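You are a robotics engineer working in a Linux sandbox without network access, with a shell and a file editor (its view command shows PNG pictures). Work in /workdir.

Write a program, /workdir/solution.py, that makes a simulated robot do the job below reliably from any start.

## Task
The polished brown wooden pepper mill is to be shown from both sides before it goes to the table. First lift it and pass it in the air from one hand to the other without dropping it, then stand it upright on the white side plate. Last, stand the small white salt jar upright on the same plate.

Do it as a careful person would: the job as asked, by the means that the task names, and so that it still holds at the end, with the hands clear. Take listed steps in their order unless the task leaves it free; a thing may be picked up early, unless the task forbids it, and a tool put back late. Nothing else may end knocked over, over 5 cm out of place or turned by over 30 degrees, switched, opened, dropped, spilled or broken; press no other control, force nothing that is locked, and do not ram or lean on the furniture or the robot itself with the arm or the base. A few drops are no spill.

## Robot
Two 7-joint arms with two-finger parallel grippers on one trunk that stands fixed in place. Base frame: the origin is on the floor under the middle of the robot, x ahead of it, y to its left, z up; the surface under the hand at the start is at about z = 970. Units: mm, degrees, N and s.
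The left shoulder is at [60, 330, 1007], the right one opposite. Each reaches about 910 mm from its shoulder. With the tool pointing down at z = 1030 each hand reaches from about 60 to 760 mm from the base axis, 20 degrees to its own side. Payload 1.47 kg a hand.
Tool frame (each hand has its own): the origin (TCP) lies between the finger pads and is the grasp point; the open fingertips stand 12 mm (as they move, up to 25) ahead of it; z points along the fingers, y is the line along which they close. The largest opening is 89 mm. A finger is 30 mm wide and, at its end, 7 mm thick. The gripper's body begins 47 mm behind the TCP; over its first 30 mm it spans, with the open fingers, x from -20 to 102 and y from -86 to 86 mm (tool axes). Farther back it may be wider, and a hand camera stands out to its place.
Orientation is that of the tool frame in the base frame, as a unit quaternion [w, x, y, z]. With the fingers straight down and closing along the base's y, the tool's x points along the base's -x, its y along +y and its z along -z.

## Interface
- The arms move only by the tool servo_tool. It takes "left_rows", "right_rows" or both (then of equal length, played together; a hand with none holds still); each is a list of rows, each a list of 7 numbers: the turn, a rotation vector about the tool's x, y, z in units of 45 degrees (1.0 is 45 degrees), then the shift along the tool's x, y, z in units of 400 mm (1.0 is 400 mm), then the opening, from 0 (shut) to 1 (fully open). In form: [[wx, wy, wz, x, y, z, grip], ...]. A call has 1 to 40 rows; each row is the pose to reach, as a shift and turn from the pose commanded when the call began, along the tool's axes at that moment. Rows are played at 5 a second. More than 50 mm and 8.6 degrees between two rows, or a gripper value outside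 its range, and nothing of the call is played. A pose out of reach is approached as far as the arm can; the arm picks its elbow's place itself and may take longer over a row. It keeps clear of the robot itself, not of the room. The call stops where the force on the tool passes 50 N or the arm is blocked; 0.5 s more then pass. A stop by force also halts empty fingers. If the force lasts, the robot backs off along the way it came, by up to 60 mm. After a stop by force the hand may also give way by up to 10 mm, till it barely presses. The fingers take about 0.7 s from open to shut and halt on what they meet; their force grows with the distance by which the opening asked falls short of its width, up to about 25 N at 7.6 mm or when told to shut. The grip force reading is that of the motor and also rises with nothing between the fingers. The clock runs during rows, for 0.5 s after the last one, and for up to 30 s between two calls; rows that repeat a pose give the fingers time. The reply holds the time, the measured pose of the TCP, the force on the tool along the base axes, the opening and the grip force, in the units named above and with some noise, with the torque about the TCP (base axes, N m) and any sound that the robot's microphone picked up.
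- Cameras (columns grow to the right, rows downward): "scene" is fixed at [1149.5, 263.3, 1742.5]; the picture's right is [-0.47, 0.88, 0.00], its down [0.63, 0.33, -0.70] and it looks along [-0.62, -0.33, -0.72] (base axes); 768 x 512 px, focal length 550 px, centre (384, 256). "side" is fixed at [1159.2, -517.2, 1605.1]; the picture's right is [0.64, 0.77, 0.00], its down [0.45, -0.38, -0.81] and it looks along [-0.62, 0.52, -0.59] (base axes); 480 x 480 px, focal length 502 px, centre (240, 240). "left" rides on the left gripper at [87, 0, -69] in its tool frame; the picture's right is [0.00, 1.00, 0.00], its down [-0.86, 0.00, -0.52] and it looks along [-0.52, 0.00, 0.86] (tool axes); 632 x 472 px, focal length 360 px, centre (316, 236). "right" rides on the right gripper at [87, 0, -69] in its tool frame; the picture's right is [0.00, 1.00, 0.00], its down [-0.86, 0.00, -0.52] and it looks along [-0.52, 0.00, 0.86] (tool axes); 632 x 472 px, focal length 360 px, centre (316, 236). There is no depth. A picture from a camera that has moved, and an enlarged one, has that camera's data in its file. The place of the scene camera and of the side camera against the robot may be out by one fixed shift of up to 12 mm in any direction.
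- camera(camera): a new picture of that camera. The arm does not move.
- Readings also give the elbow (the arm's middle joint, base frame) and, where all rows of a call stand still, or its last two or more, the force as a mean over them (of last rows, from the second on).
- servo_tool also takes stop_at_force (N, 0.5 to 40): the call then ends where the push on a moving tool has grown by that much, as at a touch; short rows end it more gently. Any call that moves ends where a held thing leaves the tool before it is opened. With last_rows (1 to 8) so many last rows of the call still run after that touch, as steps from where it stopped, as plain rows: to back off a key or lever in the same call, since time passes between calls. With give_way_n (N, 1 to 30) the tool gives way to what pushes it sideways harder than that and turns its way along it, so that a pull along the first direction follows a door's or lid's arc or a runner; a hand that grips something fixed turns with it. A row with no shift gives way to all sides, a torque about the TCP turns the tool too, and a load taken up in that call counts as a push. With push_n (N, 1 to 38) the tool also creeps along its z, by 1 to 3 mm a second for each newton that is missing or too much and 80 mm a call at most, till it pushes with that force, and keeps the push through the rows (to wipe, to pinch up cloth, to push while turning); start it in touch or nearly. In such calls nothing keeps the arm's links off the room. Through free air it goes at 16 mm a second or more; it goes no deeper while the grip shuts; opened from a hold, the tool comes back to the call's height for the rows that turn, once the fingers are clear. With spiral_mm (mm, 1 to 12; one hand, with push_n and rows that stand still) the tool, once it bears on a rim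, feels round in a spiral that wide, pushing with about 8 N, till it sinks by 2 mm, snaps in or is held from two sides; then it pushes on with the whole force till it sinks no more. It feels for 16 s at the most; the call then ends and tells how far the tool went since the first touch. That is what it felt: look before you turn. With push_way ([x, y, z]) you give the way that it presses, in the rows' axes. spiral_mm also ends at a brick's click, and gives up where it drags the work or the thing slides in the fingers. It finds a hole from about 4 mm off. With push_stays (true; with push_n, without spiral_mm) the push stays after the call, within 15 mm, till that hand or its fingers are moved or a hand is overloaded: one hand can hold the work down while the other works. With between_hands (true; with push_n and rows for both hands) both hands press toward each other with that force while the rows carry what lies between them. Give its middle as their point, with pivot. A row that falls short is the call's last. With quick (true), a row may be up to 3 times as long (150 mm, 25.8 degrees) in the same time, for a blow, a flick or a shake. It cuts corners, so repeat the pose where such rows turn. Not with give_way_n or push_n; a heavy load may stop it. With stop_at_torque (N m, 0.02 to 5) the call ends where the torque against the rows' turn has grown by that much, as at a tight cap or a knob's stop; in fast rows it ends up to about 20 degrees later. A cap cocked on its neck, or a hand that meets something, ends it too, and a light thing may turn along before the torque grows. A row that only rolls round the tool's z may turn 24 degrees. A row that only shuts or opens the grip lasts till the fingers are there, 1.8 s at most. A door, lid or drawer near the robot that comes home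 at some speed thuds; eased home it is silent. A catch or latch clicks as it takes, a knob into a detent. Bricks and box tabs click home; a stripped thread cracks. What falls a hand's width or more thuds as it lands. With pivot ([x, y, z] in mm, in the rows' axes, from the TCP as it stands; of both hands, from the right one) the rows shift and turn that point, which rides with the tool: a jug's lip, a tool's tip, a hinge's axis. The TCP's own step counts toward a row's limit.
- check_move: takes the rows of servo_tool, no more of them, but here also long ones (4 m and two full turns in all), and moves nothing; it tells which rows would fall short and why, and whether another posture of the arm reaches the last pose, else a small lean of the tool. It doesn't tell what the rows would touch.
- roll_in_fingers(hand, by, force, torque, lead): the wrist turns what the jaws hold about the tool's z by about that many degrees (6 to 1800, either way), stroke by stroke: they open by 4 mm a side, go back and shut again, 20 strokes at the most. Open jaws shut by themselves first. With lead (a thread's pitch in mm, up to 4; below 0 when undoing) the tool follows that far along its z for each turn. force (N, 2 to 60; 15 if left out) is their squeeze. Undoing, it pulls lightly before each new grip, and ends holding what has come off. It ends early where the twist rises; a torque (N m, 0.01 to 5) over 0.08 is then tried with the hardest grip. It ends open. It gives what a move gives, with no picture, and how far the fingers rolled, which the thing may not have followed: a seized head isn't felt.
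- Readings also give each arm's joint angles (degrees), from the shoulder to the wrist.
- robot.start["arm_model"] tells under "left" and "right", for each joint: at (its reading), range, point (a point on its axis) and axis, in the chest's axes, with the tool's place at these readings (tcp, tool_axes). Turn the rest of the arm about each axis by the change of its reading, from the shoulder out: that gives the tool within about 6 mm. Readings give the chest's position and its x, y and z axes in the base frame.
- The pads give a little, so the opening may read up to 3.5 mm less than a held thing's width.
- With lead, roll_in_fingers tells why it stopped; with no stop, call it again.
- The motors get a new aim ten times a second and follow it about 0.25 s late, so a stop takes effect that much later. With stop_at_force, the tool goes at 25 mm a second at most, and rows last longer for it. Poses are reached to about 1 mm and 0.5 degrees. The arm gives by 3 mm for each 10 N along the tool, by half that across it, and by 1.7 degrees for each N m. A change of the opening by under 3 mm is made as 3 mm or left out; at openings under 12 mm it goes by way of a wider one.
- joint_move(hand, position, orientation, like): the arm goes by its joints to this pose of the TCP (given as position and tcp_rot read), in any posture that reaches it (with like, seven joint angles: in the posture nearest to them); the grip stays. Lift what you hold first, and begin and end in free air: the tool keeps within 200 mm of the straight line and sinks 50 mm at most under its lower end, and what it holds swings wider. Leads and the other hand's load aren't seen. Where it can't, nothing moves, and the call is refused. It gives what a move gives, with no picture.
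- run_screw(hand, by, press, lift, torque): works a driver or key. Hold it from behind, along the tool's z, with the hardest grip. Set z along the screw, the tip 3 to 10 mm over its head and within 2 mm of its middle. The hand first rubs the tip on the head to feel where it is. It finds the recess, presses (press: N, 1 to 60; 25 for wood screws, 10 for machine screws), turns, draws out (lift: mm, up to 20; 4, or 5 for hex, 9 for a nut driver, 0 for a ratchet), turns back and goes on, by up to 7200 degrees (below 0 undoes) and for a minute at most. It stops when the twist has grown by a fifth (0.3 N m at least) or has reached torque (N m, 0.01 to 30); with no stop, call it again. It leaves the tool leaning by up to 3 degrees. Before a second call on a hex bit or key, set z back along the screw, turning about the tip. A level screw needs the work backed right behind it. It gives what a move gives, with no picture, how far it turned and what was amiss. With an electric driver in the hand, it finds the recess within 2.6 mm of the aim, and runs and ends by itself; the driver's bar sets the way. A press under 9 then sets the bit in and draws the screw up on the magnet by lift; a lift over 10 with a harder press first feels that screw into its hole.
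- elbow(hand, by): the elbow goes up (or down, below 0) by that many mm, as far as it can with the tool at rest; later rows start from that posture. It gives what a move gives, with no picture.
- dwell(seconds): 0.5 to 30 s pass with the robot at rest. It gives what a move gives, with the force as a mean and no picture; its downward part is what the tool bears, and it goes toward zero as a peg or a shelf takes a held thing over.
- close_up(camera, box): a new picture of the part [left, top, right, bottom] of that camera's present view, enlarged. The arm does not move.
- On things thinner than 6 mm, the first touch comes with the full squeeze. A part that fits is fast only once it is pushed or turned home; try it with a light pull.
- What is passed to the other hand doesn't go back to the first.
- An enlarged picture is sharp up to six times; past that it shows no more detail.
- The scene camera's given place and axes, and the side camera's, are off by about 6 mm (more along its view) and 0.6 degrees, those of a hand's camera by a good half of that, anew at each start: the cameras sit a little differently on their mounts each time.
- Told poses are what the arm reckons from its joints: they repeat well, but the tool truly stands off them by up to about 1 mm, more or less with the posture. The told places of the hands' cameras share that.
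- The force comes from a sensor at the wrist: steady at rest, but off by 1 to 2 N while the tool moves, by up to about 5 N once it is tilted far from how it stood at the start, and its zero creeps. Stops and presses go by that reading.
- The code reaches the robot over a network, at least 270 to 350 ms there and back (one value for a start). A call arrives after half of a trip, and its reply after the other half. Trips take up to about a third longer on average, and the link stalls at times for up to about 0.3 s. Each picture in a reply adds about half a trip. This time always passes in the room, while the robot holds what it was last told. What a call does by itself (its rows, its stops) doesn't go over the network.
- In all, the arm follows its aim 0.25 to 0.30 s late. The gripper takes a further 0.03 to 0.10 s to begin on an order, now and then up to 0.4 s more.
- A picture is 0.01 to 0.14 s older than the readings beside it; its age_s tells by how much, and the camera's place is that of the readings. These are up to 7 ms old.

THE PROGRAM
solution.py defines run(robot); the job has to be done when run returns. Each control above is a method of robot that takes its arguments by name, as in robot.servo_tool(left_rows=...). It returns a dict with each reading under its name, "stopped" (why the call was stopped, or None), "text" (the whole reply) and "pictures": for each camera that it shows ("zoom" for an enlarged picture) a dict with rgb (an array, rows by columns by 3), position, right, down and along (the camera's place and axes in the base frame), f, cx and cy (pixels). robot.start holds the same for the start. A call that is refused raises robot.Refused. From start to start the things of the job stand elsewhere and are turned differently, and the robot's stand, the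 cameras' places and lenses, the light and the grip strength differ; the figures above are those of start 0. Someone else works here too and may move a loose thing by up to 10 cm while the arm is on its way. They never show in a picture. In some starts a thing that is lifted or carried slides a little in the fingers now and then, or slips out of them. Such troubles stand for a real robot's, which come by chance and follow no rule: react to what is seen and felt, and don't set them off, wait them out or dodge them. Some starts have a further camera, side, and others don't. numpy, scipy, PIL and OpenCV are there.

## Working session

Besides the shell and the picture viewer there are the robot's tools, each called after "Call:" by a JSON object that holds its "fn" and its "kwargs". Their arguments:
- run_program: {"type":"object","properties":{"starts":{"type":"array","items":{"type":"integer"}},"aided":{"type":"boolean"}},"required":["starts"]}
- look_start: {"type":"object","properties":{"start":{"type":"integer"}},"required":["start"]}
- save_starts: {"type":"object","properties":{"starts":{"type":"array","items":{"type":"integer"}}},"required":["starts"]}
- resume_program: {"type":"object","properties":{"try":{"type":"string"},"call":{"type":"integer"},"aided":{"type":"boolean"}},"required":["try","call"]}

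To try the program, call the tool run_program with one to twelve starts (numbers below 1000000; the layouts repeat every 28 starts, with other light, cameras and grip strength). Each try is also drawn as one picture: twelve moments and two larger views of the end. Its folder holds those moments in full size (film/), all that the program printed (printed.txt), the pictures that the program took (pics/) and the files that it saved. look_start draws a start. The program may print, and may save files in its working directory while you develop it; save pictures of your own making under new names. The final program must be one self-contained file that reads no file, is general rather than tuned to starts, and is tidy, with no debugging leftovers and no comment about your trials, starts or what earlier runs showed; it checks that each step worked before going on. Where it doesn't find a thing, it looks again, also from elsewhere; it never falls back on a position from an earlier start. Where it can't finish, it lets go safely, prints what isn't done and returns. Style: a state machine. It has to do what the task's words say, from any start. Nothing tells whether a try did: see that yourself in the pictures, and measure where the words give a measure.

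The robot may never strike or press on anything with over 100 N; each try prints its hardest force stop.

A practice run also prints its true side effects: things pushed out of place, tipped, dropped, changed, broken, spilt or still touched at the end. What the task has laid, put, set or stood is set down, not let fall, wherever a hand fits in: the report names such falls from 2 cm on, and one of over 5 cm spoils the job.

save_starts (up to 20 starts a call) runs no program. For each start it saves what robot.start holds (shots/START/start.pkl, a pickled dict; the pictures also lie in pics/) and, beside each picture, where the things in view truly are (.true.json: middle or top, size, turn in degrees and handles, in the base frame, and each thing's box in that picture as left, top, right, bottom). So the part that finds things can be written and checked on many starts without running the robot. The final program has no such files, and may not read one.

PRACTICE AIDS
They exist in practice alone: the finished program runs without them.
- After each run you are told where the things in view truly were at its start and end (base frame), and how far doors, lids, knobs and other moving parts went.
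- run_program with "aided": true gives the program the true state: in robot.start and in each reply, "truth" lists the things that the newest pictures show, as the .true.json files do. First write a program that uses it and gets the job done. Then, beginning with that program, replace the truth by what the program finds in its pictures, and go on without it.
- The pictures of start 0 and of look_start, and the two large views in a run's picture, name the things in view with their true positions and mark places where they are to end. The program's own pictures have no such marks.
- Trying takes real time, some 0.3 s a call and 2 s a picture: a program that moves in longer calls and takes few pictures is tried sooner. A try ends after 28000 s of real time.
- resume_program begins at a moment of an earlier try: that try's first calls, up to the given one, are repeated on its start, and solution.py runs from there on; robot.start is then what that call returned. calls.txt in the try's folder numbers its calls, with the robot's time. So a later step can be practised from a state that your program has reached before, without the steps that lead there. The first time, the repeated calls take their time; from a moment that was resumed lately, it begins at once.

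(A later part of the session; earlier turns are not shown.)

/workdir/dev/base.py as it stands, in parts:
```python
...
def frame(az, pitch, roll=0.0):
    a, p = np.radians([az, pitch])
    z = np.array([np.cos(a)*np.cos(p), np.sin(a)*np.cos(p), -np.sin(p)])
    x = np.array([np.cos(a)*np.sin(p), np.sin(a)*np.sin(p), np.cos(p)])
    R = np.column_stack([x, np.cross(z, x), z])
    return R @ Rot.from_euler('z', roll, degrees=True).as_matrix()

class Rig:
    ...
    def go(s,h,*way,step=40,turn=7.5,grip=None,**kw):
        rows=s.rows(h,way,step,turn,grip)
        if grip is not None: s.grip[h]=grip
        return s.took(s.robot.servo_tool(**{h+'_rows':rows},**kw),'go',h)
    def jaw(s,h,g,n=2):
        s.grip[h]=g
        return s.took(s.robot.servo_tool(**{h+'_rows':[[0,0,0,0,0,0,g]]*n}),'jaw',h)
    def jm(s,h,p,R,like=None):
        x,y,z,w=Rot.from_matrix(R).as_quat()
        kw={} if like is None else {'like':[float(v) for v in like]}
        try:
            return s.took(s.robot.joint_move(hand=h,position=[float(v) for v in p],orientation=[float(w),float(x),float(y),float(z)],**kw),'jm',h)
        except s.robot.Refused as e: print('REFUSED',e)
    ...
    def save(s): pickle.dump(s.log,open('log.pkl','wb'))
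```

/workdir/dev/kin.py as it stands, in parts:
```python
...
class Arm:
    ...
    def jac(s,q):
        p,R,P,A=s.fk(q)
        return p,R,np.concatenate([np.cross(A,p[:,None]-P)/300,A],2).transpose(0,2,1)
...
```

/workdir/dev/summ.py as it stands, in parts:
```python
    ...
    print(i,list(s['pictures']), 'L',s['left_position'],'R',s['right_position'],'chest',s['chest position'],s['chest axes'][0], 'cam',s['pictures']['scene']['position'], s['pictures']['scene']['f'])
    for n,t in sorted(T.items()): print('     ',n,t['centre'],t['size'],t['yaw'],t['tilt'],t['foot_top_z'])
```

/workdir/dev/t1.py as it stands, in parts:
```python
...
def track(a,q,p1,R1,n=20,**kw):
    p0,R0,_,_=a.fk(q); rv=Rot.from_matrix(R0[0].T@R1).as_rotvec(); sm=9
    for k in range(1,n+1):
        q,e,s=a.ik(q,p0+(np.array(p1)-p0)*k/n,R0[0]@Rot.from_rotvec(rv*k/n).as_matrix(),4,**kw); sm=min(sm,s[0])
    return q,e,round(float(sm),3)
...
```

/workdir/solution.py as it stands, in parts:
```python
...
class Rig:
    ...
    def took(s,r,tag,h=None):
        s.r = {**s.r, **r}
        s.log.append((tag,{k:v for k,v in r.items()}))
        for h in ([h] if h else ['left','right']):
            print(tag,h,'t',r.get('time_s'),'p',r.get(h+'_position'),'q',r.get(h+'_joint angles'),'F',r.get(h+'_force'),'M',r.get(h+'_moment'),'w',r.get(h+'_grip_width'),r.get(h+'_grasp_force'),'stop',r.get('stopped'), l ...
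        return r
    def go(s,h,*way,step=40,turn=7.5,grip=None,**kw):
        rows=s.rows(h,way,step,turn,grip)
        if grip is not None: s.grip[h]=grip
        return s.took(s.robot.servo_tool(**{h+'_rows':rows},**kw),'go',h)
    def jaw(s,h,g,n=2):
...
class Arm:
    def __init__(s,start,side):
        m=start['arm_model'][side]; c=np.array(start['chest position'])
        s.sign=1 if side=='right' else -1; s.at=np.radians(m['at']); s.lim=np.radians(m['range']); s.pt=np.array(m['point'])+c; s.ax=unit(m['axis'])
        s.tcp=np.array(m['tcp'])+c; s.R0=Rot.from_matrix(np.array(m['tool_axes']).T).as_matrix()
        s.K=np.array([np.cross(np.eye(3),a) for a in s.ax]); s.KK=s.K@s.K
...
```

```bash
cd /workdir; cat > dev/e3.py <<'E'
import builtins
def run(robot):
    g=Rig(robot); rng=np.random.default_rng(1)
    pr=builtins.print; builtins.print=lambda *a,**k:None
    try:
        g.jm('left',[300,520,1350],frame(20,60),like=[-20,-20,0,90,0,60,0])
        for h,s in(('right',1),('left',-1)):
            g.jm(h,[450,-330*s,1300],frame(0,50),like=[0,-20,0,90,0,60,0])
            for k in range(45):
                while True:
                    d=rng.uniform(400,830); az=rng.uniform(0,60); z=rng.uniform(1290,1340)
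                    a2=az+rng.uniform(-30,45); ph=rng.choice([15,15,30,45,60])
                    p=np.array([60+d*np.cos(np.radians(az)),s*(-330+d*np.sin(np.radians(az))),z]); R=frame(a2*s,ph)
                    if np.linalg.norm(p-R[:,2]*247-R[:,0]*76-[60,-330*s,1007])<610 and p[1]*s<200: break
                if k%5==4:
                    g.jm(h,p,R,like=[az,-20,0,90,0,60,0])
                else:
                    g.go(h,(p,R))
                g.log[-1]=(g.log[-1][0],{**g.log[-1][1],'hand':h,'goal':(p,R)})
                if k%9==0:
                    g.jaw(h,1.0,15); g.log[-1]=('hold',{**g.log[-1][1],'hand':h,'goal':(p,R)})
            g.jm(h,[300,-520*s,1350],frame(-20*s,60),like=[-20,-20,0,90,0,60,0])
    finally:
        builtins.print=pr; g.save()
E
cat dev/base.py dev/kin.py dev/e3.py > solution.py
```

```text
(no output)
```

Call:
{"fn": "run_program", "kwargs": {"starts": [0]}}

```text
start 0: the program ran to its end; ended at 306 s after 105 calls; force stops 0; side effects: none; picture: runs/005_start0/film.png
truly, at the start (base frame, mm): pepper mill middle [440.0, 9.0, 1060.0], turned -51.0 degrees; side plate middle [838.0, -118.0, 980.0], turned 134.0 degrees; salt jar middle [703.0, 170.0, 1013.0], turned 52.0 degrees
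truly, at the end (base frame, mm): pepper mill middle [440.0, 9.0, 1060.0], turned -51.0 degrees; side plate middle [838.0, -118.0, 980.0], turned 134.0 degrees; salt jar middle [703.0, 170.0, 1013.0], turned 52.0 degrees
```

```bash
cd /workdir; cat > dev/t2.py <<'E'
import sys,pickle; sys.path.insert(0,'dev')
from kin import *
from t1 import track
np.set_printoptions(precision=0,suppress=True,linewidth=200)
st=pickle.load(open('shots/0/start.pkl','rb'))
L=pickle.load(open('runs/005_start0/log.pkl','rb'))
A={h:Arm(st,h) for h in('left','right')}
prev=None
for t,r in L:
    if 'hand' in r and r['hand']=='right':
        h=r['hand']; q=np.array(r[h+'_joint angles']); p,R=r['goal']
        qq,e,s=track(A[h],np.radians(prev[h+'_joint angles']),p,R)
        J=A[h].jac(np.radians(q))[2][0]; n=np.linalg.svd(J)[2][-1]; n*=np.sign(n[2])
        print(t.ljust(4),p,q,'mn',np.degrees(qq[0,[0,2,4]]),'err',round(np.linalg.norm(p-r[h+'_position'])),'el',np.array(r[h+'_elbow']),'dt',round(r['time_s']-prev['time_s'],1),r['stopped'] or '')
    prev=r
E
python3 dev/t2.py
```

```text
go   [ 397.  190. 1297.] [ 62.   0. -20.  93.  75.  56. -84.] mn [ 65. -22.  75.] err 3 el [ 100. -292. 1300.] dt 4.6 
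hold [ 397.  190. 1297.] [ 62.   0. -20.  93.  75.  56. -84.] mn [ 62. -20.  75.] err 3 el [ 100. -292. 1300.] dt 3.9 
go   [ 437.  114. 1310.] [ 56. -15.  -4. 113.  51.  11. -53.] mn [56. -4. 50.] err 2 el [  49. -352. 1304.] dt 2.8 
go   [ 350.  -38. 1317.] [ 22. -47.  15. 127.  19.  40.  -9.] mn [21. 15. 20.] err 1 el [-113. -384. 1243.] dt 2.2 
go   [ 532.  -87. 1297.] [  9. -16.  14.  99.   7.  52.  -5.] mn [ 9. 14.  8.] err 1 el [  25. -323. 1302.] dt 2.7 
jm   [ 529. -198. 1328.] [ 26. -30.  -5. 115. -24.  37.  25.] mn [-1. 14. -0.] err 1 el [ -27. -378. 1288.] dt 2.0 
go   [ 572. -243. 1338.] [ 42. -31. -27. 123. -16.  10.   3.] mn [ 42. -28. -17.] err 1 el [  -8. -422. 1282.] dt 1.8 
go   [ 519.  155. 1321.] [154. -41. -85.  85.   2.  31. -45.] mn [154. -85.   2.] err 1 el [ 252. -367. 1231.] dt 3.3 
go   [ 415. -111. 1313.] [ 36. -40.   6. 122. -35.  50.  46.] mn [ 36.   6. -36.] err 2 el [ -63. -411. 1266.] dt 3.3 
go   [ 593.  -14. 1328.] [ 34.  -3.   2.  90. -33.  41.  39.] mn [ 34.   1. -33.] err 1 el [  90. -308. 1302.] dt 3.1 
jm   [ 541. -289. 1333.] [ 16.  -3. -21.  68.  20.  92. -40.] mn [ 30. -33.  18.] err 0 el [  99. -338. 1302.] dt 3.4 
hold [ 541. -289. 1333.] [ 16.  -3. -21.  68.  20.  92. -40.] mn [ 16. -21.  19.] err 0 el [  99. -338. 1302.] dt 3.9 
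go   [ 411.   34. 1301.] [ 43. -26.  -8. 119.  68.  42. -79.] mn [44. -8. 68.] err 3 el [   7. -389. 1294.] dt 2.8 
go   [ 804. -201. 1309.] [ 34.  22. -31.  77.   6.   9.   6.] mn [ 35. -31.   6.] err 2 el [ 201. -265. 1261.] dt 3.3 
go   [ 638. -266. 1322.] [ 49. -20. -40. 112. -54.  11.  42.] mn [ 45. -37. -51.] err 1 el [  46. -397. 1297.] dt 2.0 
go   [ 611.  120. 1312.] [158. -52. -84.  76. -27.  31. -27.] mn [158. -85. -27.] err 3 el [ 292. -368. 1190.] dt 3.8 
jm   [ 602.  156. 1296.] [  5.  18.  41.  84. -50.  10.  39.] mn [ 175. -130.  -57.] err 1 el [ 184. -285. 1274.] dt 4.9 
go   [ 506.   43. 1313.] [-74.  26. 125. 103. -20.  32.  -2.] mn [-72. 124. -22.] err 1 el [ 130. -415. 1284.] dt 1.9 
go   [ 497. -236. 1304.] [-117.   37.  153.  107.  -39.   67.   32.] mn [-117.  153.  -40.] err 1 el [  20. -464. 1270.] dt 2.4 
go   [ 649.   95. 1336.] [-20.  35.  76.  75. -16.  21. -19.] mn [-20.  77. -16.] err 1 el [ 245. -342. 1240.] dt 3.1 
go   [ 438. -118. 1301.] [-117.   40.  167.  122.  -54.   56.   55.] mn [-125.  171.  -49.] err 1 el [   3. -468. 1264.] dt 2.7 
hold [ 438. -118. 1301.] [-117.   40.  167.  121.  -54.   56.   54.] mn [-117.  167.  -54.] err 1 el [   3. -468. 1264.] dt 4.0 
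jm   [ 480.  122. 1305.] [ 13.   8.  30.  71.  21.  64. -36.] mn [-20.  75.   2.] err 1 el [ 140. -284. 1290.] dt 3.9 
go   [ 307.   63. 1310.] [ 12. -44.  31. 121.  37.  39. -18.] mn [11. 31. 37.] err 2 el [-113. -339. 1249.] dt 2.7 
go   [ 378.   55. 1310.] [ 44. -21. -11. 112.  70.  61. -84.] mn [ 43. -10.  70.] err 1 el [  27. -376. 1299.] dt 2.5 
go   [ 560.  114. 1316.] [ 11.   2.  29.  97. -39.   9.  40.] mn [ 11.  29. -39.] err 1 el [ 109. -294. 1298.] dt 3.6 
go   [ 494.   15. 1309.] [ 14. -12.  21.  92.   6.  53.  -3.] mn [15. 21.  6.] err 1 el [  45. -314. 1304.] dt 1.9 
jm   [ 414. -129. 1339.] [ 40. -43.  -3. 122. -23.  45.  24.] mn [10. 13.  9.] err 0 el [ -63. -438. 1256.] dt 1.9 
go   [ 326.  129. 1303.] [125. -45. -53. 120.   2.  21. -38.] mn [125. -53.   2.] err 1 el [ 200. -457. 1237.] dt 2.9 
go   [ 427. -144. 1309.] [ 58. -40. -18. 112. -18.  61.   9.] mn [ 58. -18. -18.] err 2 el [  -5. -466. 1264.] dt 3.0 
go   [ 503. -225. 1318.] [ 50. -31. -22. 104. -24.  61.  17.] mn [ 50. -22. -24.] err 1 el [   4. -428. 1283.] dt 2.4 
hold [ 503. -225. 1318.] [ 50. -31. -22. 104. -24.  61.  17.] mn [ 50. -22. -24.] err 1 el [   5. -428. 1283.] dt 3.9 
go   [ 417.   53. 1303.] [ 56.  -2.  -2.  73. -16.  82.  30.] mn [ 60.  -6. -15.] err 2 el [  86. -295. 1301.] dt 3.3 
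jm   [ 467. -249. 1324.] [ -38.  -18.   19.   86. -134.  -65.  136.] mn [ 50. -25. -26.] err 1 el [  36. -290. 1301.] dt 5.0 
go   [ 739. -128. 1297.] [-141.  -44.   70.   29.  -96.  -78.  176.] mn [  33. -107. -106.] err 111 el [ 240. -247. 1229.] dt 3.3 
go   [ 468.  -73. 1313.] [-114.  -15.  100.   83.  -90.  -87.   94.] mn [-111.   90.  -81.] err 1 el [ 142. -271. 1287.] dt 3.0 
go   [ 467. -279. 1308.] [-119.  -23.   86.   48. -140.  -95.  175.] mn [-136.   73. -123.] err 28 el [ 158. -259. 1279.] dt 3.6 
go   [ 618.  123. 1320.] [-127.  -26.   89.   43. -135.  -95.  175.] mn [-110.   48.  -93.] err 388 el [ 178. -260. 1271.] dt 1.2 
go   [ 501.   54. 1298.] [ -49.  -17.   66.   90. -119.  -32.  133.] mn [ -44.   66. -133.] err 1 el [  54. -250. 1294.] dt 3.0 
go   [ 484. -232. 1311.] [ -35.  -31.   14.  112. -113.  -45.  118.] mn [ -35.   15. -113.] err 1 el [ -22. -257. 1284.] dt 2.7 
hold [ 484. -232. 1311.] [ -35.  -31.   14.  112. -113.  -45.  118.] mn [ -35.   15. -113.] err 1 el [ -22. -257. 1284.] dt 4.0 
go   [ 295.   42. 1328.] [ -21.  -42.   30.  108. -105.  -55.  128.] mn [ -20.   29. -105.] err 2 el [ -84. -248. 1254.] dt 2.7 
go   [ 480. -150. 1307.] [ -28.    4.   27.   71. -130.  -74.  119.] mn [ -29.   27. -130.] err 2 el [ 128. -340. 1297.] dt 2.6 
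jm   [ 306.   29. 1321.] [ 82. -37.  -8. 118. -48.  55.  51.] mn [ -39.   43. -131.] err 1 el [  48. -465. 1272.] dt 3.7 
go   [ 456. -120. 1295.] [ 89. -57. -38. 123. -46.  46.  15.] mn [ 89. -38. -46.] err 1 el [  90. -553. 1202.] dt 2.1 
go   [ 334.  -20. 1329.] [120. -50. -40.  98. -24.  76. -12.] mn [119. -39. -24.] err 1 el [ 187. -487. 1226.] dt 2.3 
go   [ 575.  127. 1298.] [ 96.  22. -63.  75. -12.  41.  37.] mn [ 96. -64. -11.] err 1 el [  93. -195. 1270.] dt 3.7 
go   [ 783. -280. 1298.] [ 44.  23. -51.  72.  16.  32.   2.] mn [ 44. -52.  17.] err 1 el [ 192. -260. 1264.] dt 4.2 
jm   [ 614.  -11. 1311.] [ 53.  -1. -26.  91.  25.  33. -30.] mn [ 64. -37.  25.] err 1 el [ 104. -309. 1301.] dt 2.7 
```

```bash
cd /workdir; mkdir -p src
cat > src/a_head.py <<'E'
"""Pass the pepper mill from one hand to the other, then stand it and the salt jar on the side plate.

Lengths are in mm and poses are 4 x 4 matrices in the base frame. The things are solids of
revolution: the pose of one has its origin in the middle of its foot and its z along its axis.
"""

from dataclasses import dataclass

import cv2
import numpy as np
from scipy.spatial.distance import cdist
from scipy.spatial.transform import Rotation

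SIDES = ("left", "right")
OTHER = {"left": "right", "right": "left"}
UP = np.array([0.0, 0.0, 1.0])

TABLE_Z = 970.0
PLATE_FLOOR = 9.0
FULL_OPENING = 89.0


# ---------------------------------------------------------------------------------------------
# Geometry
# ---------------------------------------------------------------------------------------------

def unit(vector):
    vector = np.asarray(vector, float)
    return vector / np.maximum(np.linalg.norm(vector, axis=-1, keepdims=True), 1e-9)


def heading(degrees):
    """The level direction that lies so many degrees to the left of straight ahead."""
    angle = np.radians(degrees)
    return np.stack([np.cos(angle), np.sin(angle), np.zeros_like(angle)], axis=-1)


def bearing(vector):
    return np.degrees(np.arctan2(vector[..., 1], vector[..., 0]))


def angle_between(a, b):
    return np.degrees(np.arccos(np.clip(np.sum(unit(a) * unit(b), axis=-1), -1, 1)))


def make_pose(origin, z, x):
    """The pose with this origin and z axis whose x axis lies as near to x as it can."""
    origin, z, x = np.broadcast_arrays(np.asarray(origin, float), unit(z), np.asarray(x, float))
    y = unit(np.cross(z, x))
    pose = np.zeros(origin.shape[:-1] + (4, 4))
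    pose[..., :3, :] = np.stack([np.cross(y, z), y, z, origin], axis=-1)
    pose[..., 3, 3] = 1
    return pose


def thing_pose(foot, axis=UP):
    return make_pose(foot, axis, np.where(np.abs(unit(axis)[..., :1]) < 0.9, [1, 0, 0], UP))


def origin_of(pose):
    return pose[..., :3, 3]


def axis_of(pose):
    return pose[..., :3, 2]


def shifted(pose, shift):
    pose = np.array(pose)
    pose[..., :3, 3] += shift
    return pose


def raised(pose, height):
    return shifted(pose, np.multiply.outer(height, UP))


def backed(pose, distance):
    return shifted(pose, -distance * axis_of(pose))


def transform(pose, points):
    return points @ np.swapaxes(pose[..., :3, :3], -1, -2) + origin_of(pose)[..., None, :]


def turn_between(a, b):
    """The rotation vector, in the axes of pose a, that turns it into pose b."""
    relative = np.swapaxes(a[..., :3, :3], -1, -2) @ b[..., :3, :3]
    return Rotation.from_matrix(relative.reshape(-1, 3, 3)).as_rotvec().reshape(relative.shape[:-1])


def blend(a, b, share):
    """The poses that lie this share of the straight way from a to b."""
    share = np.asarray(share)[..., None]
    turn = turn_between(a, b) * share
    pose = np.zeros(turn.shape[:-1] + (4, 4))
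    pose[..., :3, :3] = a[..., :3, :3] @ Rotation.from_rotvec(turn.reshape(-1, 3)).as_matrix().reshape(turn.shape + (3,))
    pose[..., :3, 3] = origin_of(a) + (origin_of(b) - origin_of(a)) * share
    pose[..., 3, 3] = 1
    return pose


def tool_pose(point, direction, pitch, up=UP):
    """The tool at a point, camera uppermost, aimed along a direction and pitched down from it."""
    pitch = np.radians(pitch)[..., None]
    return make_pose(point, np.cos(pitch) * direction - np.sin(pitch) * up,
                     np.sin(pitch) * direction + np.cos(pitch) * up)


def combinations(*choices):
    """Every combination of the choices, as one array for each of them."""
    picks = np.meshgrid(*[np.arange(len(choice)) for choice in choices], indexing="ij")
    return [np.asarray(choice, float)[pick.ravel()] for choice, pick in zip(choices, picks)]


E
cat > src/c_arm.py <<'E'
# ---------------------------------------------------------------------------------------------
# The arms
# ---------------------------------------------------------------------------------------------

def beads(*strings):
    """Spheres along strings given as (one end, other end, its radius, the other's, count)."""
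    centres = [np.linspace(a, b, count, axis=-2) for a, b, _, _, count in strings]
    radii = [np.linspace(ra, rb, count) for _, _, ra, rb, count in strings]
    return np.concatenate(centres, axis=-2), np.concatenate(radii)


def hand_spheres(opening):
    """The gripper with its camera as spheres in the tool frame."""
    pad = opening / 2 + 6
    knuckle = opening / 2 + 26
    ahead = np.sqrt(55 ** 2 - (knuckle - 35) ** 2) - 42
    strings = [((0, 0, -255), (0, 0, -140), 43, 39, 5),
               ((42, 0, -119), (76, 0, -97), 9, 9, 3),
               ((94, 0, -81), (94, 0, -81), 20, 20, 1),
               ((-41, 0, -117), (-41, 0, -99), 21, 21, 2)]
    for s in (-1, 1):
        strings += [((0, s * 42, -165), (0, s * 18, -125), 14, 34, 2),
                    ((0, s * 24, -100), (0, s * 32, -66), 30, 23, 3),
                    ((0, s * 10, -67), (0, s * 10, -67), 23, 23, 1),
                    ((0, s * 52, -88), (0, s * (knuckle + 5), ahead - 68), 11, 13, 3),
                    ((0, s * (knuckle - 2), ahead - 52), (0, s * (pad + 1), ahead - 36), 12, 13, 3)]
        strings += [((x, s * pad, ahead - 22), (x, s * pad, ahead + 6), 7, 7, 4) for x in (-9, 0, 9)]
    return beads(*strings)


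class Arm:
    """Kinematics and bulk of one arm. Joint angles are in radians, with any leading axes."""

    REACH_SCALE = 300.0

    def __init__(self, start, side):
        model = start["arm_model"][side]
        chest = np.array(start["chest position"], float)
        self.mirror = 1 if side == "right" else -1
        self.reference = np.radians(model["at"])
        self.low, self.high = np.radians(model["range"]).T
        self.points = chest + model["point"]
        self.axes = unit(model["axis"])
        self.cross = np.array([np.cross(np.eye(3), axis) for axis in self.axes])
        self.tool = make_pose(chest + model["tcp"], model["tool_axes"][2], model["tool_axes"][0])
        self.shoulder = self.points[1]

    def forward(self, joints):
        """The tool's pose, and a point on each joint's axis with that axis."""
        turns = (joints - self.reference)[..., None, None]
        steps = np.eye(3) + np.sin(turns) * self.cross + (1 - np.cos(turns)) * (self.cross @ self.cross)
        link = np.broadcast_to(np.eye(4), joints.shape[:-1] + (4, 4)).copy()
        points, axes = [], []
        for k in range(7):
            points.append(link[..., :3, :3] @ self.points[k] + origin_of(link))
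            axes.append(link[..., :3, :3] @ self.axes[k])
            link[..., :3, :3] = link[..., :3, :3] @ steps[..., k, :, :]
            link[..., :3, 3] = points[-1] - link[..., :3, :3] @ self.points[k]
        return link @ self.tool, np.stack(points, axis=-2), np.stack(axes, axis=-2)

    def step(self, joints, goal, wish=0.0):
        """The least change of the joints, beside the one wished for, that leads toward a pose."""
        tool, points, axes = self.forward(joints)
        lever = (origin_of(tool)[..., None, :] - points) / self.REACH_SCALE
        effect = np.concatenate([np.cross(axes, lever), axes], axis=-1)
        twist = np.cross(tool[..., :3, :3], goal[..., :3, :3], axis=-2).sum(axis=-1) / 2
        error = np.concatenate([(origin_of(goal) - origin_of(tool)) / self.REACH_SCALE, twist], axis=-1)
        error -= (np.broadcast_to(wish, joints.shape)[..., None, :] @ effect)[..., 0, :]
        damped = np.swapaxes(effect, -1, -2) @ effect + 1e-3 * np.eye(6)
        change = wish + (effect @ np.linalg.solve(damped, error[..., None]))[..., 0]
        change /= np.maximum(1, np.abs(change).max(axis=-1, keepdims=True) / 0.4)
        return np.clip(joints + change, self.low, self.high)

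    def follow(self, joints, paths):
        """The joint angles that the arm takes along paths of its tool."""
        joints = np.broadcast_to(joints, paths.shape[:-3] + (7,))
        course = []
        for k in range(paths.shape[-3]):
            for _ in range(3):
                joints = self.step(joints, paths[..., k, :, :])
            course.append(joints)
        return np.stack(course, axis=-2)

    def posture(self, goals):
        """Joint angles for these poses with the elbow up and the arm as untwisted as may be."""
        joints = np.tile(np.radians([0.0, -10, 0, 100, 0, 40, 0]), (len(goals), 1))
        joints[:, 0] = self.mirror * np.radians(bearing(origin_of(backed(goals, 200)) - self.shoulder))
        for k in range(30):
            joints = self.step(joints, goals, -joints * [0, 0, 0.3, 0, 0.1, 0, 0] * (k < 24))
        return joints

    def miss(self, joints, goals):
        """By how much the tool misses these poses, in mm."""
        off = self.forward(joints)[0] - goals
        return np.linalg.norm(origin_of(off), axis=-1) + 200 * np.linalg.norm(off[..., :3, :3], axis=(-1, -2))

    def spheres(self, joints, opening):
        """Centres and radii of spheres that fill the arm from the shoulder out, and the gripper."""
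        tool, points, axes = self.forward(joints)
        shoulder, upper, elbow, wrist, flange = (points[..., k, :] for k in (1, 2, 3, 5, 6))
        at_shoulder, at_elbow, forearm, at_wrist = (self.mirror * axes[..., k, :] for k in (1, 3, 4, 5))
        knee = shoulder + 0.35 * (upper - shoulder)
        links, radii = beads(
            (shoulder + 70 * at_shoulder, knee + 55 * at_shoulder, 50, 48, 2),
            (knee, upper, 48, 48, 5),
            (elbow + 10 * at_elbow, elbow - 65 * at_elbow, 48, 48, 3),
            (wrist - 262 * forearm - 20 * at_elbow, wrist - 142 * forearm, 46, 45, 4),
            (wrist - 122 * forearm - 25 * at_wrist, wrist - 52 * at_wrist, 40, 42, 4),
            (wrist + 12 * at_wrist, flange - 105 * axis_of(tool), 45, 44, 3),
            (wrist - 15 * at_wrist, flange - 45 * axis_of(tool), 43, 40, 3))
        hand, hand_radii = hand_spheres(opening)
        return np.concatenate([links, transform(tool, hand)], axis=-2), np.concatenate([radii, hand_radii])


E
cat > dev/t3.py <<'E'
import pickle,time
exec(open('src/a_head.py').read()+open('src/c_arm.py').read())
np.set_printoptions(precision=0,suppress=True,linewidth=200)
st=pickle.load(open('shots/0/start.pkl','rb'))
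for side in SIDES:
    a=Arm(st,side); m=a.mirror
    q=a.reference; t,P,A=a.forward(q); print(side,np.dot(m*A[4],unit(P[5]-P[3])))
    G=np.array([tool_pose([x,m*y,z],heading(m*az),ph) for x,y,z,az,ph in[(520,0,1190,75,15),(520,0,1250,75,45),(450,0,1190,80,15),(600,0,1190,75,15),(860,-100,1057,16,15),(330,-300,1380,30,25),(300,-330,1350,10,45),(380,-250,1330,35,25),(255,-74,1112,53,45),(255,74,1112,64,45)]])
    t0=time.time(); q=a.posture(G); print(time.time()-t0)
    c,r=a.spheres(q,89)
    print(np.c_[np.degrees(q),a.miss(q,G),(c[...,2]-r).min(1)-970,a.forward(q)[1][:,3]],len(r))
E
python3 dev/t3.py
```

```text
left 0.9753039069663895
0.008965253829956055
[[  29.  -10.   -7.  119.   84.   51. -102.    0.  -13.   63.  336. 1305.]
 [  25.   -3.   -1.   90.   37.   66.  -59.    0.  -13.   95.  315. 1302.]
 [  51.  -23.  -23.  128.   77.   46. -100.    0.  -13.   34.  396. 1296.]
 [  16.    5.    1.  103.   83.   56. -101.    0.  -13.  132.  309. 1295.]
 [  16.   46.   -0.   78.    0.  -19.   -0.    0.  -13.  297.  262. 1173.]
 [  13.  -62.  -11.  122.   17.   60.  -27.    0.  -13. -167.  394. 1188.]
 [  -0.  -57.   -3.  112.    7.   82.  -12.    0.  -13. -159.  331. 1209.]
 [  22.  -60.  -11.  132.   17.   47.  -28.    0.  -13. -146.  426. 1200.]
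 [  53.  -68.   -0.  160.    0.   43.   -1.    0.  -13.  -92.  530. 1167.]
 [  64.  -36.    0.  145.   -0.   25.    0.    0.  -13.    4.  445. 1276.]] 83
right 0.975328925499096
0.011369943618774414
[[  29.  -10.   -7.  119.   84.   51. -102.    0.  -13.   63. -336. 1305.]
 [  25.   -3.   -1.   90.   37.   66.  -59.    0.  -13.   95. -315. 1302.]
 [  51.  -23.  -23.  129.   77.   46. -100.    0.  -13.   34. -396. 1296.]
 [  16.    4.    1.  103.   83.   56. -101.    0.  -13.  132. -308. 1295.]
 [  16.   46.   -0.   78.    0.  -19.   -0.    0.  -13.  297. -262. 1173.]
 [  13.  -62.  -11.  122.   17.   60.  -27.    0.  -13. -167. -394. 1188.]
 [  -0.  -57.   -3.  112.    7.   82.  -12.    0.  -13. -159. -331. 1209.]
 [  22.  -60.  -11.  132.   17.   47.  -28.    0.  -13. -146. -426. 1200.]
 [  53.  -68.   -0.  160.    0.   43.   -1.    0.  -13.  -92. -530. 1167.]
 [  64.  -36.    0.  145.   -0.   25.    0.    0.  -13.    4. -445. 1276.]] 83
```

```bash
cd /workdir; cat > src/b_shapes.py <<'E'
class Shape:
    def __init__(self, name, profile):
        self.name = name
        self.profile = np.array(profile, float)
        self.height = self.profile[:, 0].max()
        self.radius = self.profile[:, 1].max()

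    def width_at(self, height):
        return 2 * np.interp(height, *self.profile.T)

    def middle(self, pose):
        return origin_of(pose) + axis_of(pose) * self.height / 2

    def gap(self, pose, centres, radii):
        """The distance from spheres to the cylinder that encloses the thing."""
        offset = centres - self.middle(pose)
        along = offset @ axis_of(pose)
        across = np.sqrt(np.maximum(np.sum(offset ** 2, axis=-1) - along ** 2, 0))
        return np.hypot(np.maximum(across - self.radius, 0), np.maximum(np.abs(along) - self.height / 2, 0)) - radii

    def spheres(self, pose):
        inset = 0.6 * self.radius
        centres, radii = beads(((0, 0, inset), (0, 0, self.height - inset), self.radius, self.radius, 6))
        return transform(pose, centres), radii


MILL = Shape("pepper mill", [(0,26),(5,27.5),(122,22),(156,23.7),(165,18.5),(168,12),(170,7),(178,7),(180,4)])
SALT = Shape("salt jar", [(0,22),(3,24),(62,24),(71,19),(73,21),(89,21)])
SPICE = Shape("spice jar", [(0,20),(3,21.5),(76,21.5),(85,19.5),(103,19.5)])
PLATE = Shape("side plate", [(0,60),(20,99)])
SHAPES = (MILL, SALT, SPICE, PLATE)


E
cat > src/d_rig.py <<'E'
class Rig:
    """The robot's controls in terms of poses, with the latest readings."""

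    def __init__(self, robot):
        self.robot = robot
        self.readings = dict(robot.start)
        self.arms = {side: Arm(robot.start, side) for side in SIDES}
        self.grip = {side: 1.0 for side in SIDES}
        self.fixed_cameras = [name for name in robot.start["pictures"] if name not in SIDES]

    def tool(self, side):
        w, x, y, z = self.readings[f"{side}_tcp_rot"]
        axes = Rotation.from_quat([x, y, z, w]).as_matrix()
        return make_pose(self.readings[f"{side}_position"], axes[:, 2], axes[:, 0])

    def joints(self, side):
        return np.radians(self.readings[f"{side}_joint angles"])

    def opening(self, side):
        return float(np.clip(self.readings[f"{side}_grip_width"], 0, FULL_OPENING))

    def force(self, side):
        return np.array(self.readings[f"{side}_force"], float)

    def spheres(self, side):
        return self.arms[side].spheres(self.joints(side), self.opening(side))

    def picture(self, camera):
        return self.robot.camera(camera=camera)["pictures"][camera]

    def play(self, side, rows, **options):
        """Plays rows and tells why they were stopped, if they were."""
        reply = self.robot.servo_tool(**{f"{side}_rows": rows}, **options)
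        self.readings.update(reply)
        return reply["stopped"]

    def set_grip(self, side, grip):
        self.grip[side] = float(grip)
        return self.play(side, [[0, 0, 0, 0, 0, 0, self.grip[side]]] * 3)

    def wait(self, seconds):
        self.readings.update(self.robot.dwell(seconds=seconds))

    def move(self, side, path, stride, **options):
        """Moves through poses, by at most stride mm a row, easing in and out."""
        path = np.concatenate([self.tool(side)[None], np.reshape(path, (-1, 4, 4))])
        shifts = np.linalg.norm(np.diff(origin_of(path), axis=0), axis=1)
        turns = np.degrees(np.linalg.norm(turn_between(path[:-1], path[1:]), axis=1))
        marks = np.concatenate([[0], np.cumsum(np.maximum(shifts / stride, turns / 7.5) + 1e-6)])
        count = int(np.ceil(marks[-1])) + 2
        paces = np.minimum(np.minimum(np.arange(count), np.arange(count)[::-1]) + 1, 3)
        places = np.interp(np.cumsum(paces) / paces.sum() * marks[-1], marks, np.arange(len(path)))
        legs = np.minimum(places.astype(int), len(path) - 2)
        poses = blend(path[legs], path[legs + 1], places - legs)
        for part in np.array_split(poses, -(-count // 40)):
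            tool = self.tool(side)
            rows = np.column_stack([np.degrees(turn_between(tool, part)) / 45,
                                    (origin_of(part) - origin_of(tool)) @ tool[:3, :3] / 400,
                                    np.full(len(part), self.grip[side])])
            stopped = self.play(side, rows.tolist(), **options)
            if stopped:
                return stopped
        return None


E
cat > src/e_plan.py <<'E'
# ---------------------------------------------------------------------------------------------
# Planning
# ---------------------------------------------------------------------------------------------

@dataclass
class Plan:
    index: int
    cost: float
    transit: np.ndarray
    way: np.ndarray


class Planner:
    """Picks the best of several ways by playing them through on the arm's model.

    A way is a series of tool poses. The first is reached by a free transit and the others by
    straight legs, on which the hand may touch the thing that it is after.
    """

    TRANSIT_STEPS = 14
    LEG_STEPS = 3
    ARCH = 110.0
    LEAST_ROOM = 6.0
    UPPER_ARM_SPHERES = 7

    def __init__(self, rig):
        self.rig = rig

    def best(self, side, ways, things, bias=0.0, target=None, load=None):
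        """The cheapest way from where the arm is that also keeps off the other arm, or None."""
        costs, transits, centres, radii = self.simulate(side, ways, things, self.rig.joints(side), target, load)
        costs = costs + np.tile(np.broadcast_to(bias, len(ways)), len(costs) // len(ways))
        other, other_radii = self.rig.spheres(OTHER[side])
        best = None
        for k in np.argsort(costs):
            if costs[k] >= (best.cost if best else np.inf):
                break
            gaps = cdist(centres[k].reshape(-1, 3), other) - other_radii
            room = (gaps.min(axis=1).reshape(-1, len(radii)) - radii).min(axis=1)
            cost = costs[k] + self.tightness(room[None], 20)[0]
            if cost < (best.cost if best else np.inf):
                best = Plan(k % len(ways), cost, transits[k], ways[k % len(ways)])
        return best

    def foresee(self, side, ways, things, target=None):
        """The cost of each way for an arm that comes to it in an easy posture."""
        return self.simulate(side, ways, things, None, target, None)[0]

    def simulate(self, side, ways, things, start, target, load):
        arm = self.rig.arms[side]
        easy = arm.posture(ways[:, 0])
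        if start is None:
            start, transits = easy, ways[:, :1]
        else:
            transits = self.transits(arm, start, easy, ways[:, 0])
            ways = np.tile(ways, (len(transits) // len(ways), 1, 1, 1))
        shares = np.linspace(0, 1, self.LEG_STEPS + 1)[1:]
        legs = [blend(ways[:, k, None], ways[:, k + 1, None], shares) for k in range(ways.shape[1] - 1)]
        paths = np.concatenate([transits] + legs, axis=1)
        joints = arm.follow(start, paths)
        centres, radii = arm.spheres(joints, FULL_OPENING)

        free = transits.shape[1]
        room = (centres[..., 2] - radii - TABLE_Z)[..., self.UPPER_ARM_SPHERES:].min(axis=-1)
        for shape, pose in things.items():
            part = slice(free if shape is target else None)
            room[:, part] = np.minimum(room[:, part], shape.gap(pose, centres[:, part], radii).min(axis=-1))
        costs = self.tightness(room, 12) + self.tightness(room[:, :free], 25) + self.strain(arm, joints, paths)
        if load is not None:
            costs += self.risk_to_load(load, transits, things)
        return costs, transits, centres, radii

    def transits(self, arm, start, easy, goals):
        """For each goal a swing by the joints and a straight line, each also arched upward."""
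        shares = np.linspace(0, 1, self.TRANSIT_STEPS + 1)[1:]
        swings = arm.forward(start + (easy - start)[:, None] * shares[:, None])[0]
        swings[:, -1] = goals
        lines = blend(arm.forward(start)[0], goals[:, None], shares)
        direct = np.concatenate([swings, lines])
        return np.concatenate([direct, raised(direct, self.ARCH * np.sin(np.pi * shares))])

    def tightness(self, room, scale):
        """The cost of the least room along each path. The first steps may start out tight."""
        least = (room + np.pad([self.LEAST_ROOM], (0, room.shape[1] - 1))).min(axis=1)
        return np.where(least < self.LEAST_ROOM, np.inf, 6 * np.exp(-np.maximum(least, 0) / scale))

    @staticmethod
    def strain(arm, joints, paths):
        """The cost of nearing the joints' ends, of a twisted or stretched arm and of going far."""
        degrees = np.degrees(joints)
        spare = np.degrees(np.minimum(joints - arm.low, arm.high - joints)).min(axis=(1, 2))
        bend = degrees[:, :, 3].min(axis=1)
        twist = np.abs(degrees[:, -1, [2, 4]]) @ [1 / 80, 1 / 150]
        steps = np.abs(np.diff(degrees, axis=1)).max(axis=2, initial=0)
        travel = np.linalg.norm(np.diff(origin_of(paths), axis=1), axis=2).sum(axis=1)
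        costs = 3 * np.exp(-spare / 10) + 2 * np.exp((30 - bend) / 12) + twist ** 2 + steps.sum(axis=1) / 300 + travel / 1500
        fails = (arm.miss(joints, paths).max(axis=1) > 3) | (spare < 1) | (steps.max(axis=1, initial=0) > 45)
        return np.where(fails, np.inf, costs)

    def risk_to_load(self, load, transits, things):
        shape, in_hand = load
        poses = transits @ in_hand
        centres, radii = shape.spheres(poses)
        room = (centres[..., 2] - radii - TABLE_Z).min(axis=-1)
        for other, pose in things.items():
            room = np.minimum(room, other.gap(pose, centres, radii).min(axis=-1))
        return self.tightness(room, 15) + angle_between(axis_of(poses), UP).max(axis=1) / 30


E
cat > dev/job0.py <<'E'
import pickle
FAST, CARRY, NEAR = 42, 28, 16
CARRY_H = 135.0
def grasps(pose, dirs, height, pitch, depth=3):
    a=axis_of(pose)
    return backed(tool_pose(origin_of(pose)+a*height, dirs, pitch, a), depth)
class Spy:
    def __init__(s, robot): s.r=robot; s.start=robot.start; s.Refused=robot.Refused; s.log=[('start',{},robot.start,'')]; s.last=dict(robot.start); s.tag=''; s.n=0
    def __getattr__(s,name):
        def f(**kw):
            r=getattr(s.r,name)(**kw); s.n+=1; s.last={**s.last,**r}
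            e=dict(s.last); e['pictures']={k:{**v,'rgb':cv2.imencode('.png',v['rgb'])[1]} for k,v in r.get('pictures',{}).items()}
            s.log.append((name,kw,e,s.tag))
            if name in('servo_tool','dwell'):
                for h in SIDES:
                    if name=='dwell' or h+'_rows' in kw:
                        print(f"#{s.n} {s.tag} {name} {h} t={r['time_s']} p={r[h+'_position']} q={[round(v) for v in r[h+'_joint angles']]} F={r[h+'_force']} M={r[h+'_moment']} w={r[h+'_grip_width']} g={r[h+'_grasp_force']} stop={r['stopped']}", [l for l in r['text'].split('\n') if 'sound' in l or 'hear' in l or 'note' in l])
            return r
        return f
class Job:
    def __init__(s, robot):
        s.spy=robot; s.rig=Rig(robot); s.planner=Planner(s.rig); s.things={}; s.held={}; s.truth(robot.start)
    def truth(s,r):
        for t in r['truth']:
            for sh in SHAPES:
                if t['name']==sh.name:
                    old=s.things.get(sh)
                    if sh not in [h[0] for h in s.held.values()]:
                        s.things[sh]=thing_pose([*t['centre'][:2],t['foot_top_z'][0]])
                        if old is not None and np.linalg.norm(origin_of(old)-origin_of(s.things[sh]))>3: print('   MOVED',t)
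                    else: print('   held',t, 'expected',[np.round(sh.middle(s.rig.tool(k)@h[1])).tolist() for k,h in s.held.items()])
                    if t['tilt']>30: raise RuntimeError('fallen')
    def look(s,*cams):
        for c in cams:
            r=s.spy.camera(camera=c); s.truth(r)
    def go(s,side,path,stride,**kw):
        st=s.rig.move(side,path,stride,**kw)
        if st and not kw: raise RuntimeError(st)
        return st
    def radial(s,side,p): return bearing(p-s.rig.arms[side].shoulder)
    def rest(s,side):
        m=s.rig.arms[side].mirror
        g=tool_pose([340,-m*330,1370],heading(m*30.),25.)
        plan=s.planner.best(side,g[None,None],s.things); s.go(side,plan.transit,FAST)
    def pick_ways(s,side,sh):
        pose=s.things[sh]
        az,ph=combinations(s.radial(side,origin_of(pose))+np.arange(-60,61,15),[35,45,55] if sh is MILL else [35,45,60])
        g=grasps(pose,heading(az),142 if sh is MILL else 54,ph,3 if sh is MILL else 4)
        pre=backed(g,85)
        return np.stack([raised(pre,50 if sh is MILL else 110),pre,g,raised(g,CARRY_H)],1), ph
    def place_ways(s,side,spots,in_hand):
        spots,az=combinations(spots,s.radial(side,origin_of(s.things[PLATE]))+np.arange(-60,61,15))
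        down=s.holding(spots,az,in_hand)
        back=backed(down,75)
        return np.stack([raised(down,CARRY_H-PLATE_FLOOR),down,back,raised(back,120)],1),spots
    def holding(s,feet,az,in_hand):
        tool=np.linalg.inv(in_hand)
        turn=az-bearing(axis_of(tool))
        return make_pose(feet,UP,heading(turn))@tool
    def nominal(s,h,ph): return np.linalg.inv(grasps(np.eye(4),heading(0.),h,ph))
    def spots(s,az): return origin_of(s.things[PLATE])+UP*PLATE_FLOOR+37*heading(az)
    def pick(s,side,sh,pitch=None):
        s.spy.tag='pick '+sh.name
        for k in range(4):
            ways,ph=s.pick_ways(side,sh)
            plan=s.planner.best(side,ways,s.things,target=sh,bias=np.abs(ph-(pitch or 45))/(3 if pitch else 30)); was=s.things[sh]
            print('plan',plan.cost,ph[plan.index],bearing(axis_of(plan.way[2])))
            s.go(side,plan.transit,FAST); s.look(side,'scene')
            if np.abs(was-s.things[sh]).max()>4: continue
            s.go(side,plan.way[1],CARRY); s.look(side)
            if np.abs(was-s.things[sh]).max()>4: s.go(side,plan.way[0],CARRY); continue
            s.go(side,plan.way[2],NEAR); s.look(side)
            if np.abs(was-s.things[sh]).max()>4: s.go(side,plan.way[1::-1],CARRY); continue
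            break
        s.rig.set_grip(side,0); s.held[side]=(sh,np.linalg.inv(s.rig.tool(side))@s.things.pop(sh)); s.look(side)
        s.go(side,plan.way[3],NEAR); s.look(side)
    def place(s,side,spots,bias):
        sh,ih=s.held[side]; s.spy.tag='place '+sh.name
        for k in range(3):
            was=s.things[PLATE]
            ways,sp=s.place_ways(side,spots(),ih)
            plan=s.planner.best(side,ways,s.things,load=s.held[side],bias=np.repeat(bias,9)); print('plan',plan.cost,sp[plan.index],bearing(axis_of(plan.way[1])))
            s.go(side,plan.transit,CARRY); s.look(side,'scene',OTHER[side])
            if np.abs(was-s.things[PLATE]).max()<4: break
        s.go(side,raised(plan.way[1],30),NEAR); s.look(side)
        s.go(side,raised(plan.way[1],-8),1.6,stop_at_force=3); s.look(side)
        s.rig.set_grip(side,1); del s.held[side]; s.look(side)
        s.go(side,backed(s.rig.tool(side),75),NEAR); s.look(side)
        s.go(side,plan.way[3],CARRY); s.look(side)
    def run(s):
        P=s.planner; plate=origin_of(s.things[PLATE])
        s.look('scene')
        cost={}
        for side in SIDES:
            w,ph=s.pick_ways(side,SALT); c=P.foresee(side,w,{k:v for k,v in s.things.items() if k is not MILL},SALT)
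            for p in (35,45,60):
                near=s.spots(np.array([s.radial(side,plate)+180]))
                cost[side,p]=c[ph==p].min()+P.foresee(side,s.place_ways(side,near,s.nominal(54,p))[0],{k:v for k,v in s.things.items() if k in(PLATE,SPICE)}).min()+abs(p-45)/30
        salt_side,salt_pitch=min(cost,key=cost.get); print(cost)
        offs=np.arange(-60,61,30.); far=lambda:s.spots(s.radial(salt_side,origin_of(s.things[PLATE]))+offs)
        cost={}
        for giver in SIDES:
            w,_=s.place_ways(OTHER[giver],far(),s.nominal(78,18))
            cost[giver]=P.foresee(giver,s.pick_ways(giver,MILL)[0],s.things,MILL).min()+(P.foresee(OTHER[giver],w,{k:v for k,v in s.things.items() if k is not MILL})+np.repeat((offs/60)**2,9)).min()
        giver=min(cost,key=cost.get); taker=OTHER[giver]; print(cost,giver,salt_side)
        s.spy.tag='rest'
        for side in sorted(SIDES,key=lambda k:-s.rig.tool(k)[2,3]): s.rest(side)
        s.look('left','right','scene')
        feet=np.array([origin_of(p) for p in s.things.values()])
        s.pick(giver,MILL)
        s.spy.tag='present'
        mid=feet.mean(0); pts=np.concatenate([[mid],mid+.35*(feet-mid),mid+.7*(feet-mid)])+UP*CARRY_H
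        m=s.rig.arms[taker].mirror
        pt,azg,spread=combinations(pts,-m*np.arange(45,121,15),[150,165,180])
        gp=s.holding(pt,azg,s.held[giver][1]); tp=s.holding(pt,azg+m*spread,s.nominal(78,18))
        bias=P.foresee(taker,np.stack([backed(tp,90),tp],1),s.things)+(180-spread)/40+np.linalg.norm(pt[:,:2]-mid[:2],axis=1)/200
        for sh,p in s.things.items(): bias=bias+np.exp(-np.maximum(np.linalg.norm(pt[:,:2]-p[:2,3],axis=1)-sh.radius,0)/50)
        plan=P.best(giver,np.stack([gp,backed(gp,90)],1),s.things,bias=bias,load=s.held[giver]); print('plan',plan.cost,pt[plan.index],azg[plan.index],spread[plan.index])
        s.go(giver,plan.transit,CARRY); s.look(giver,'scene')
        s.spy.tag='take'
        pose=s.rig.tool(giver)@s.held[giver][1]
        sp=np.array([150,165,180.]); d=heading(bearing(axis_of(s.rig.tool(giver)))+m*sp)
        g=grasps(pose,d,78,18.+0*sp)
        plan=P.best(taker,np.stack([backed(g,90),g],1),{**s.things,MILL:pose},bias=(180-sp)/40,target=MILL); print('plan',plan.cost,sp[plan.index])
        s.go(taker,plan.transit,FAST); s.look(taker)
        s.go(taker,plan.way[1],NEAR); s.look(taker,'scene')
        s.rig.set_grip(taker,0); s.rig.wait(.5); s.held[taker]=(MILL,np.linalg.inv(s.rig.tool(taker))@pose)
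        s.rig.set_grip(giver,1); s.rig.wait(.5); del s.held[giver]
        s.go(giver,backed(s.rig.tool(giver),90),NEAR); s.look(giver,taker)
        s.rest(giver)
        s.place(taker,far,(offs/60)**2)
        if salt_side!=taker: s.rest(taker)
        s.look('scene')
        s.pick(salt_side,SALT,salt_pitch)
        offs=np.array([-20,0,20.])
        s.place(salt_side,lambda:s.spots(bearing(origin_of(s.things[PLATE])-origin_of(s.things[MILL]))+offs),(offs/25)**2)
        s.rest(salt_side); s.look('scene','left','right')
def run(robot):
    spy=Spy(robot); job=Job(spy)
    try: job.run()
    except RuntimeError as e:
        print('STOP',e)
        for k in range(3):
            spy.dwell(seconds=1.0); r=spy.camera(camera='scene'); print([t for t in r['truth'] if t['name'] in('pepper mill','salt jar')])
        spy.camera(camera='left'); spy.camera(camera='right')
    finally:
        pickle.dump(spy.log,open('log.pkl','wb')); print('\n'*1500+'end')
E
cat src/a_head.py src/c_arm.py src/b_shapes.py src/d_rig.py src/e_plan.py dev/job0.py > solution.py
```

```text
(no output)
```

Call:
{"fn": "run_program", "kwargs": {"starts": [0], "aided": true}}

```text
start 0: the program ran to its end; ended at 127 s after 77 calls; force stops 0; side effects: none; picture: runs/006_start0/film.png
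truly, at the start (base frame, mm): pepper mill middle [440.0, 9.0, 1060.0], turned -51.0 degrees; side plate middle [838.0, -118.0, 980.0], turned 134.0 degrees; salt jar middle [703.0, 170.0, 1013.0], turned 52.0 degrees
truly, at the end (base frame, mm): pepper mill middle [874.0, -109.0, 1066.0], turned -132.0 degrees; side plate middle [838.0, -118.0, 980.0], turned 134.0 degrees; salt jar middle [802.0, -126.0, 1019.0], turned 30.0 degrees
force on the tool changed by as much as was asked; the commanded pose now lies on the row's line, as far along as the tool got []
   held {'name': 'salt jar', 'centre': [802.0, -126.0, 1019.0], 'size': [48.0, 48.0, 86.0], 'yaw': 30.0, 'tilt': 0, 'foot_top_z': [976.0, 1062.0]} expected [[802.0, -127.0, 1021.0]]
#68 place salt jar servo_tool right t=115.0 p=[799.1, -127.3, 1032.7] q=[42, 35, -30, 88, 56, 10, -41] F=[0.0, 0.3, -0.3] M=[0.0, -0.02, -0.05] w=88.9 g=0.1 stop=None []
#70 place salt jar servo_tool right t=117.9 p=[740.0, -143.3, 1076.2] q=[52, 20, -37, 103, 48, 8, -37] F=[-0.3, 0.2, -0.2] M=[0.01, -0.03, -0.04] w=88.9 g=0.0 stop=None []
#72 place salt jar servo_tool right t=120.8 p=[739.8, -144.1, 1199.4] q=[64, 18, -55, 91, 31, 25, -19] F=[-0.2, 0.2, 0.1] M=[0.0, 0.01, -0.04] w=88.9 g=0.1 stop=None []
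#74 place salt jar servo_tool right t=125.3 p=[340.9, -330.2, 1370.0] q=[30, -66, -18, 123, -1, 58, -18] F=[0.4, 0.6, -0.6] M=[0.03, -0.03, -0.05] w=88.9 g=0.0 stop=None []




























































































































































































































































































































































































































































































































































































































































































































































































































































































































































































































































































































































































































































































































































































































































































































































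end
```

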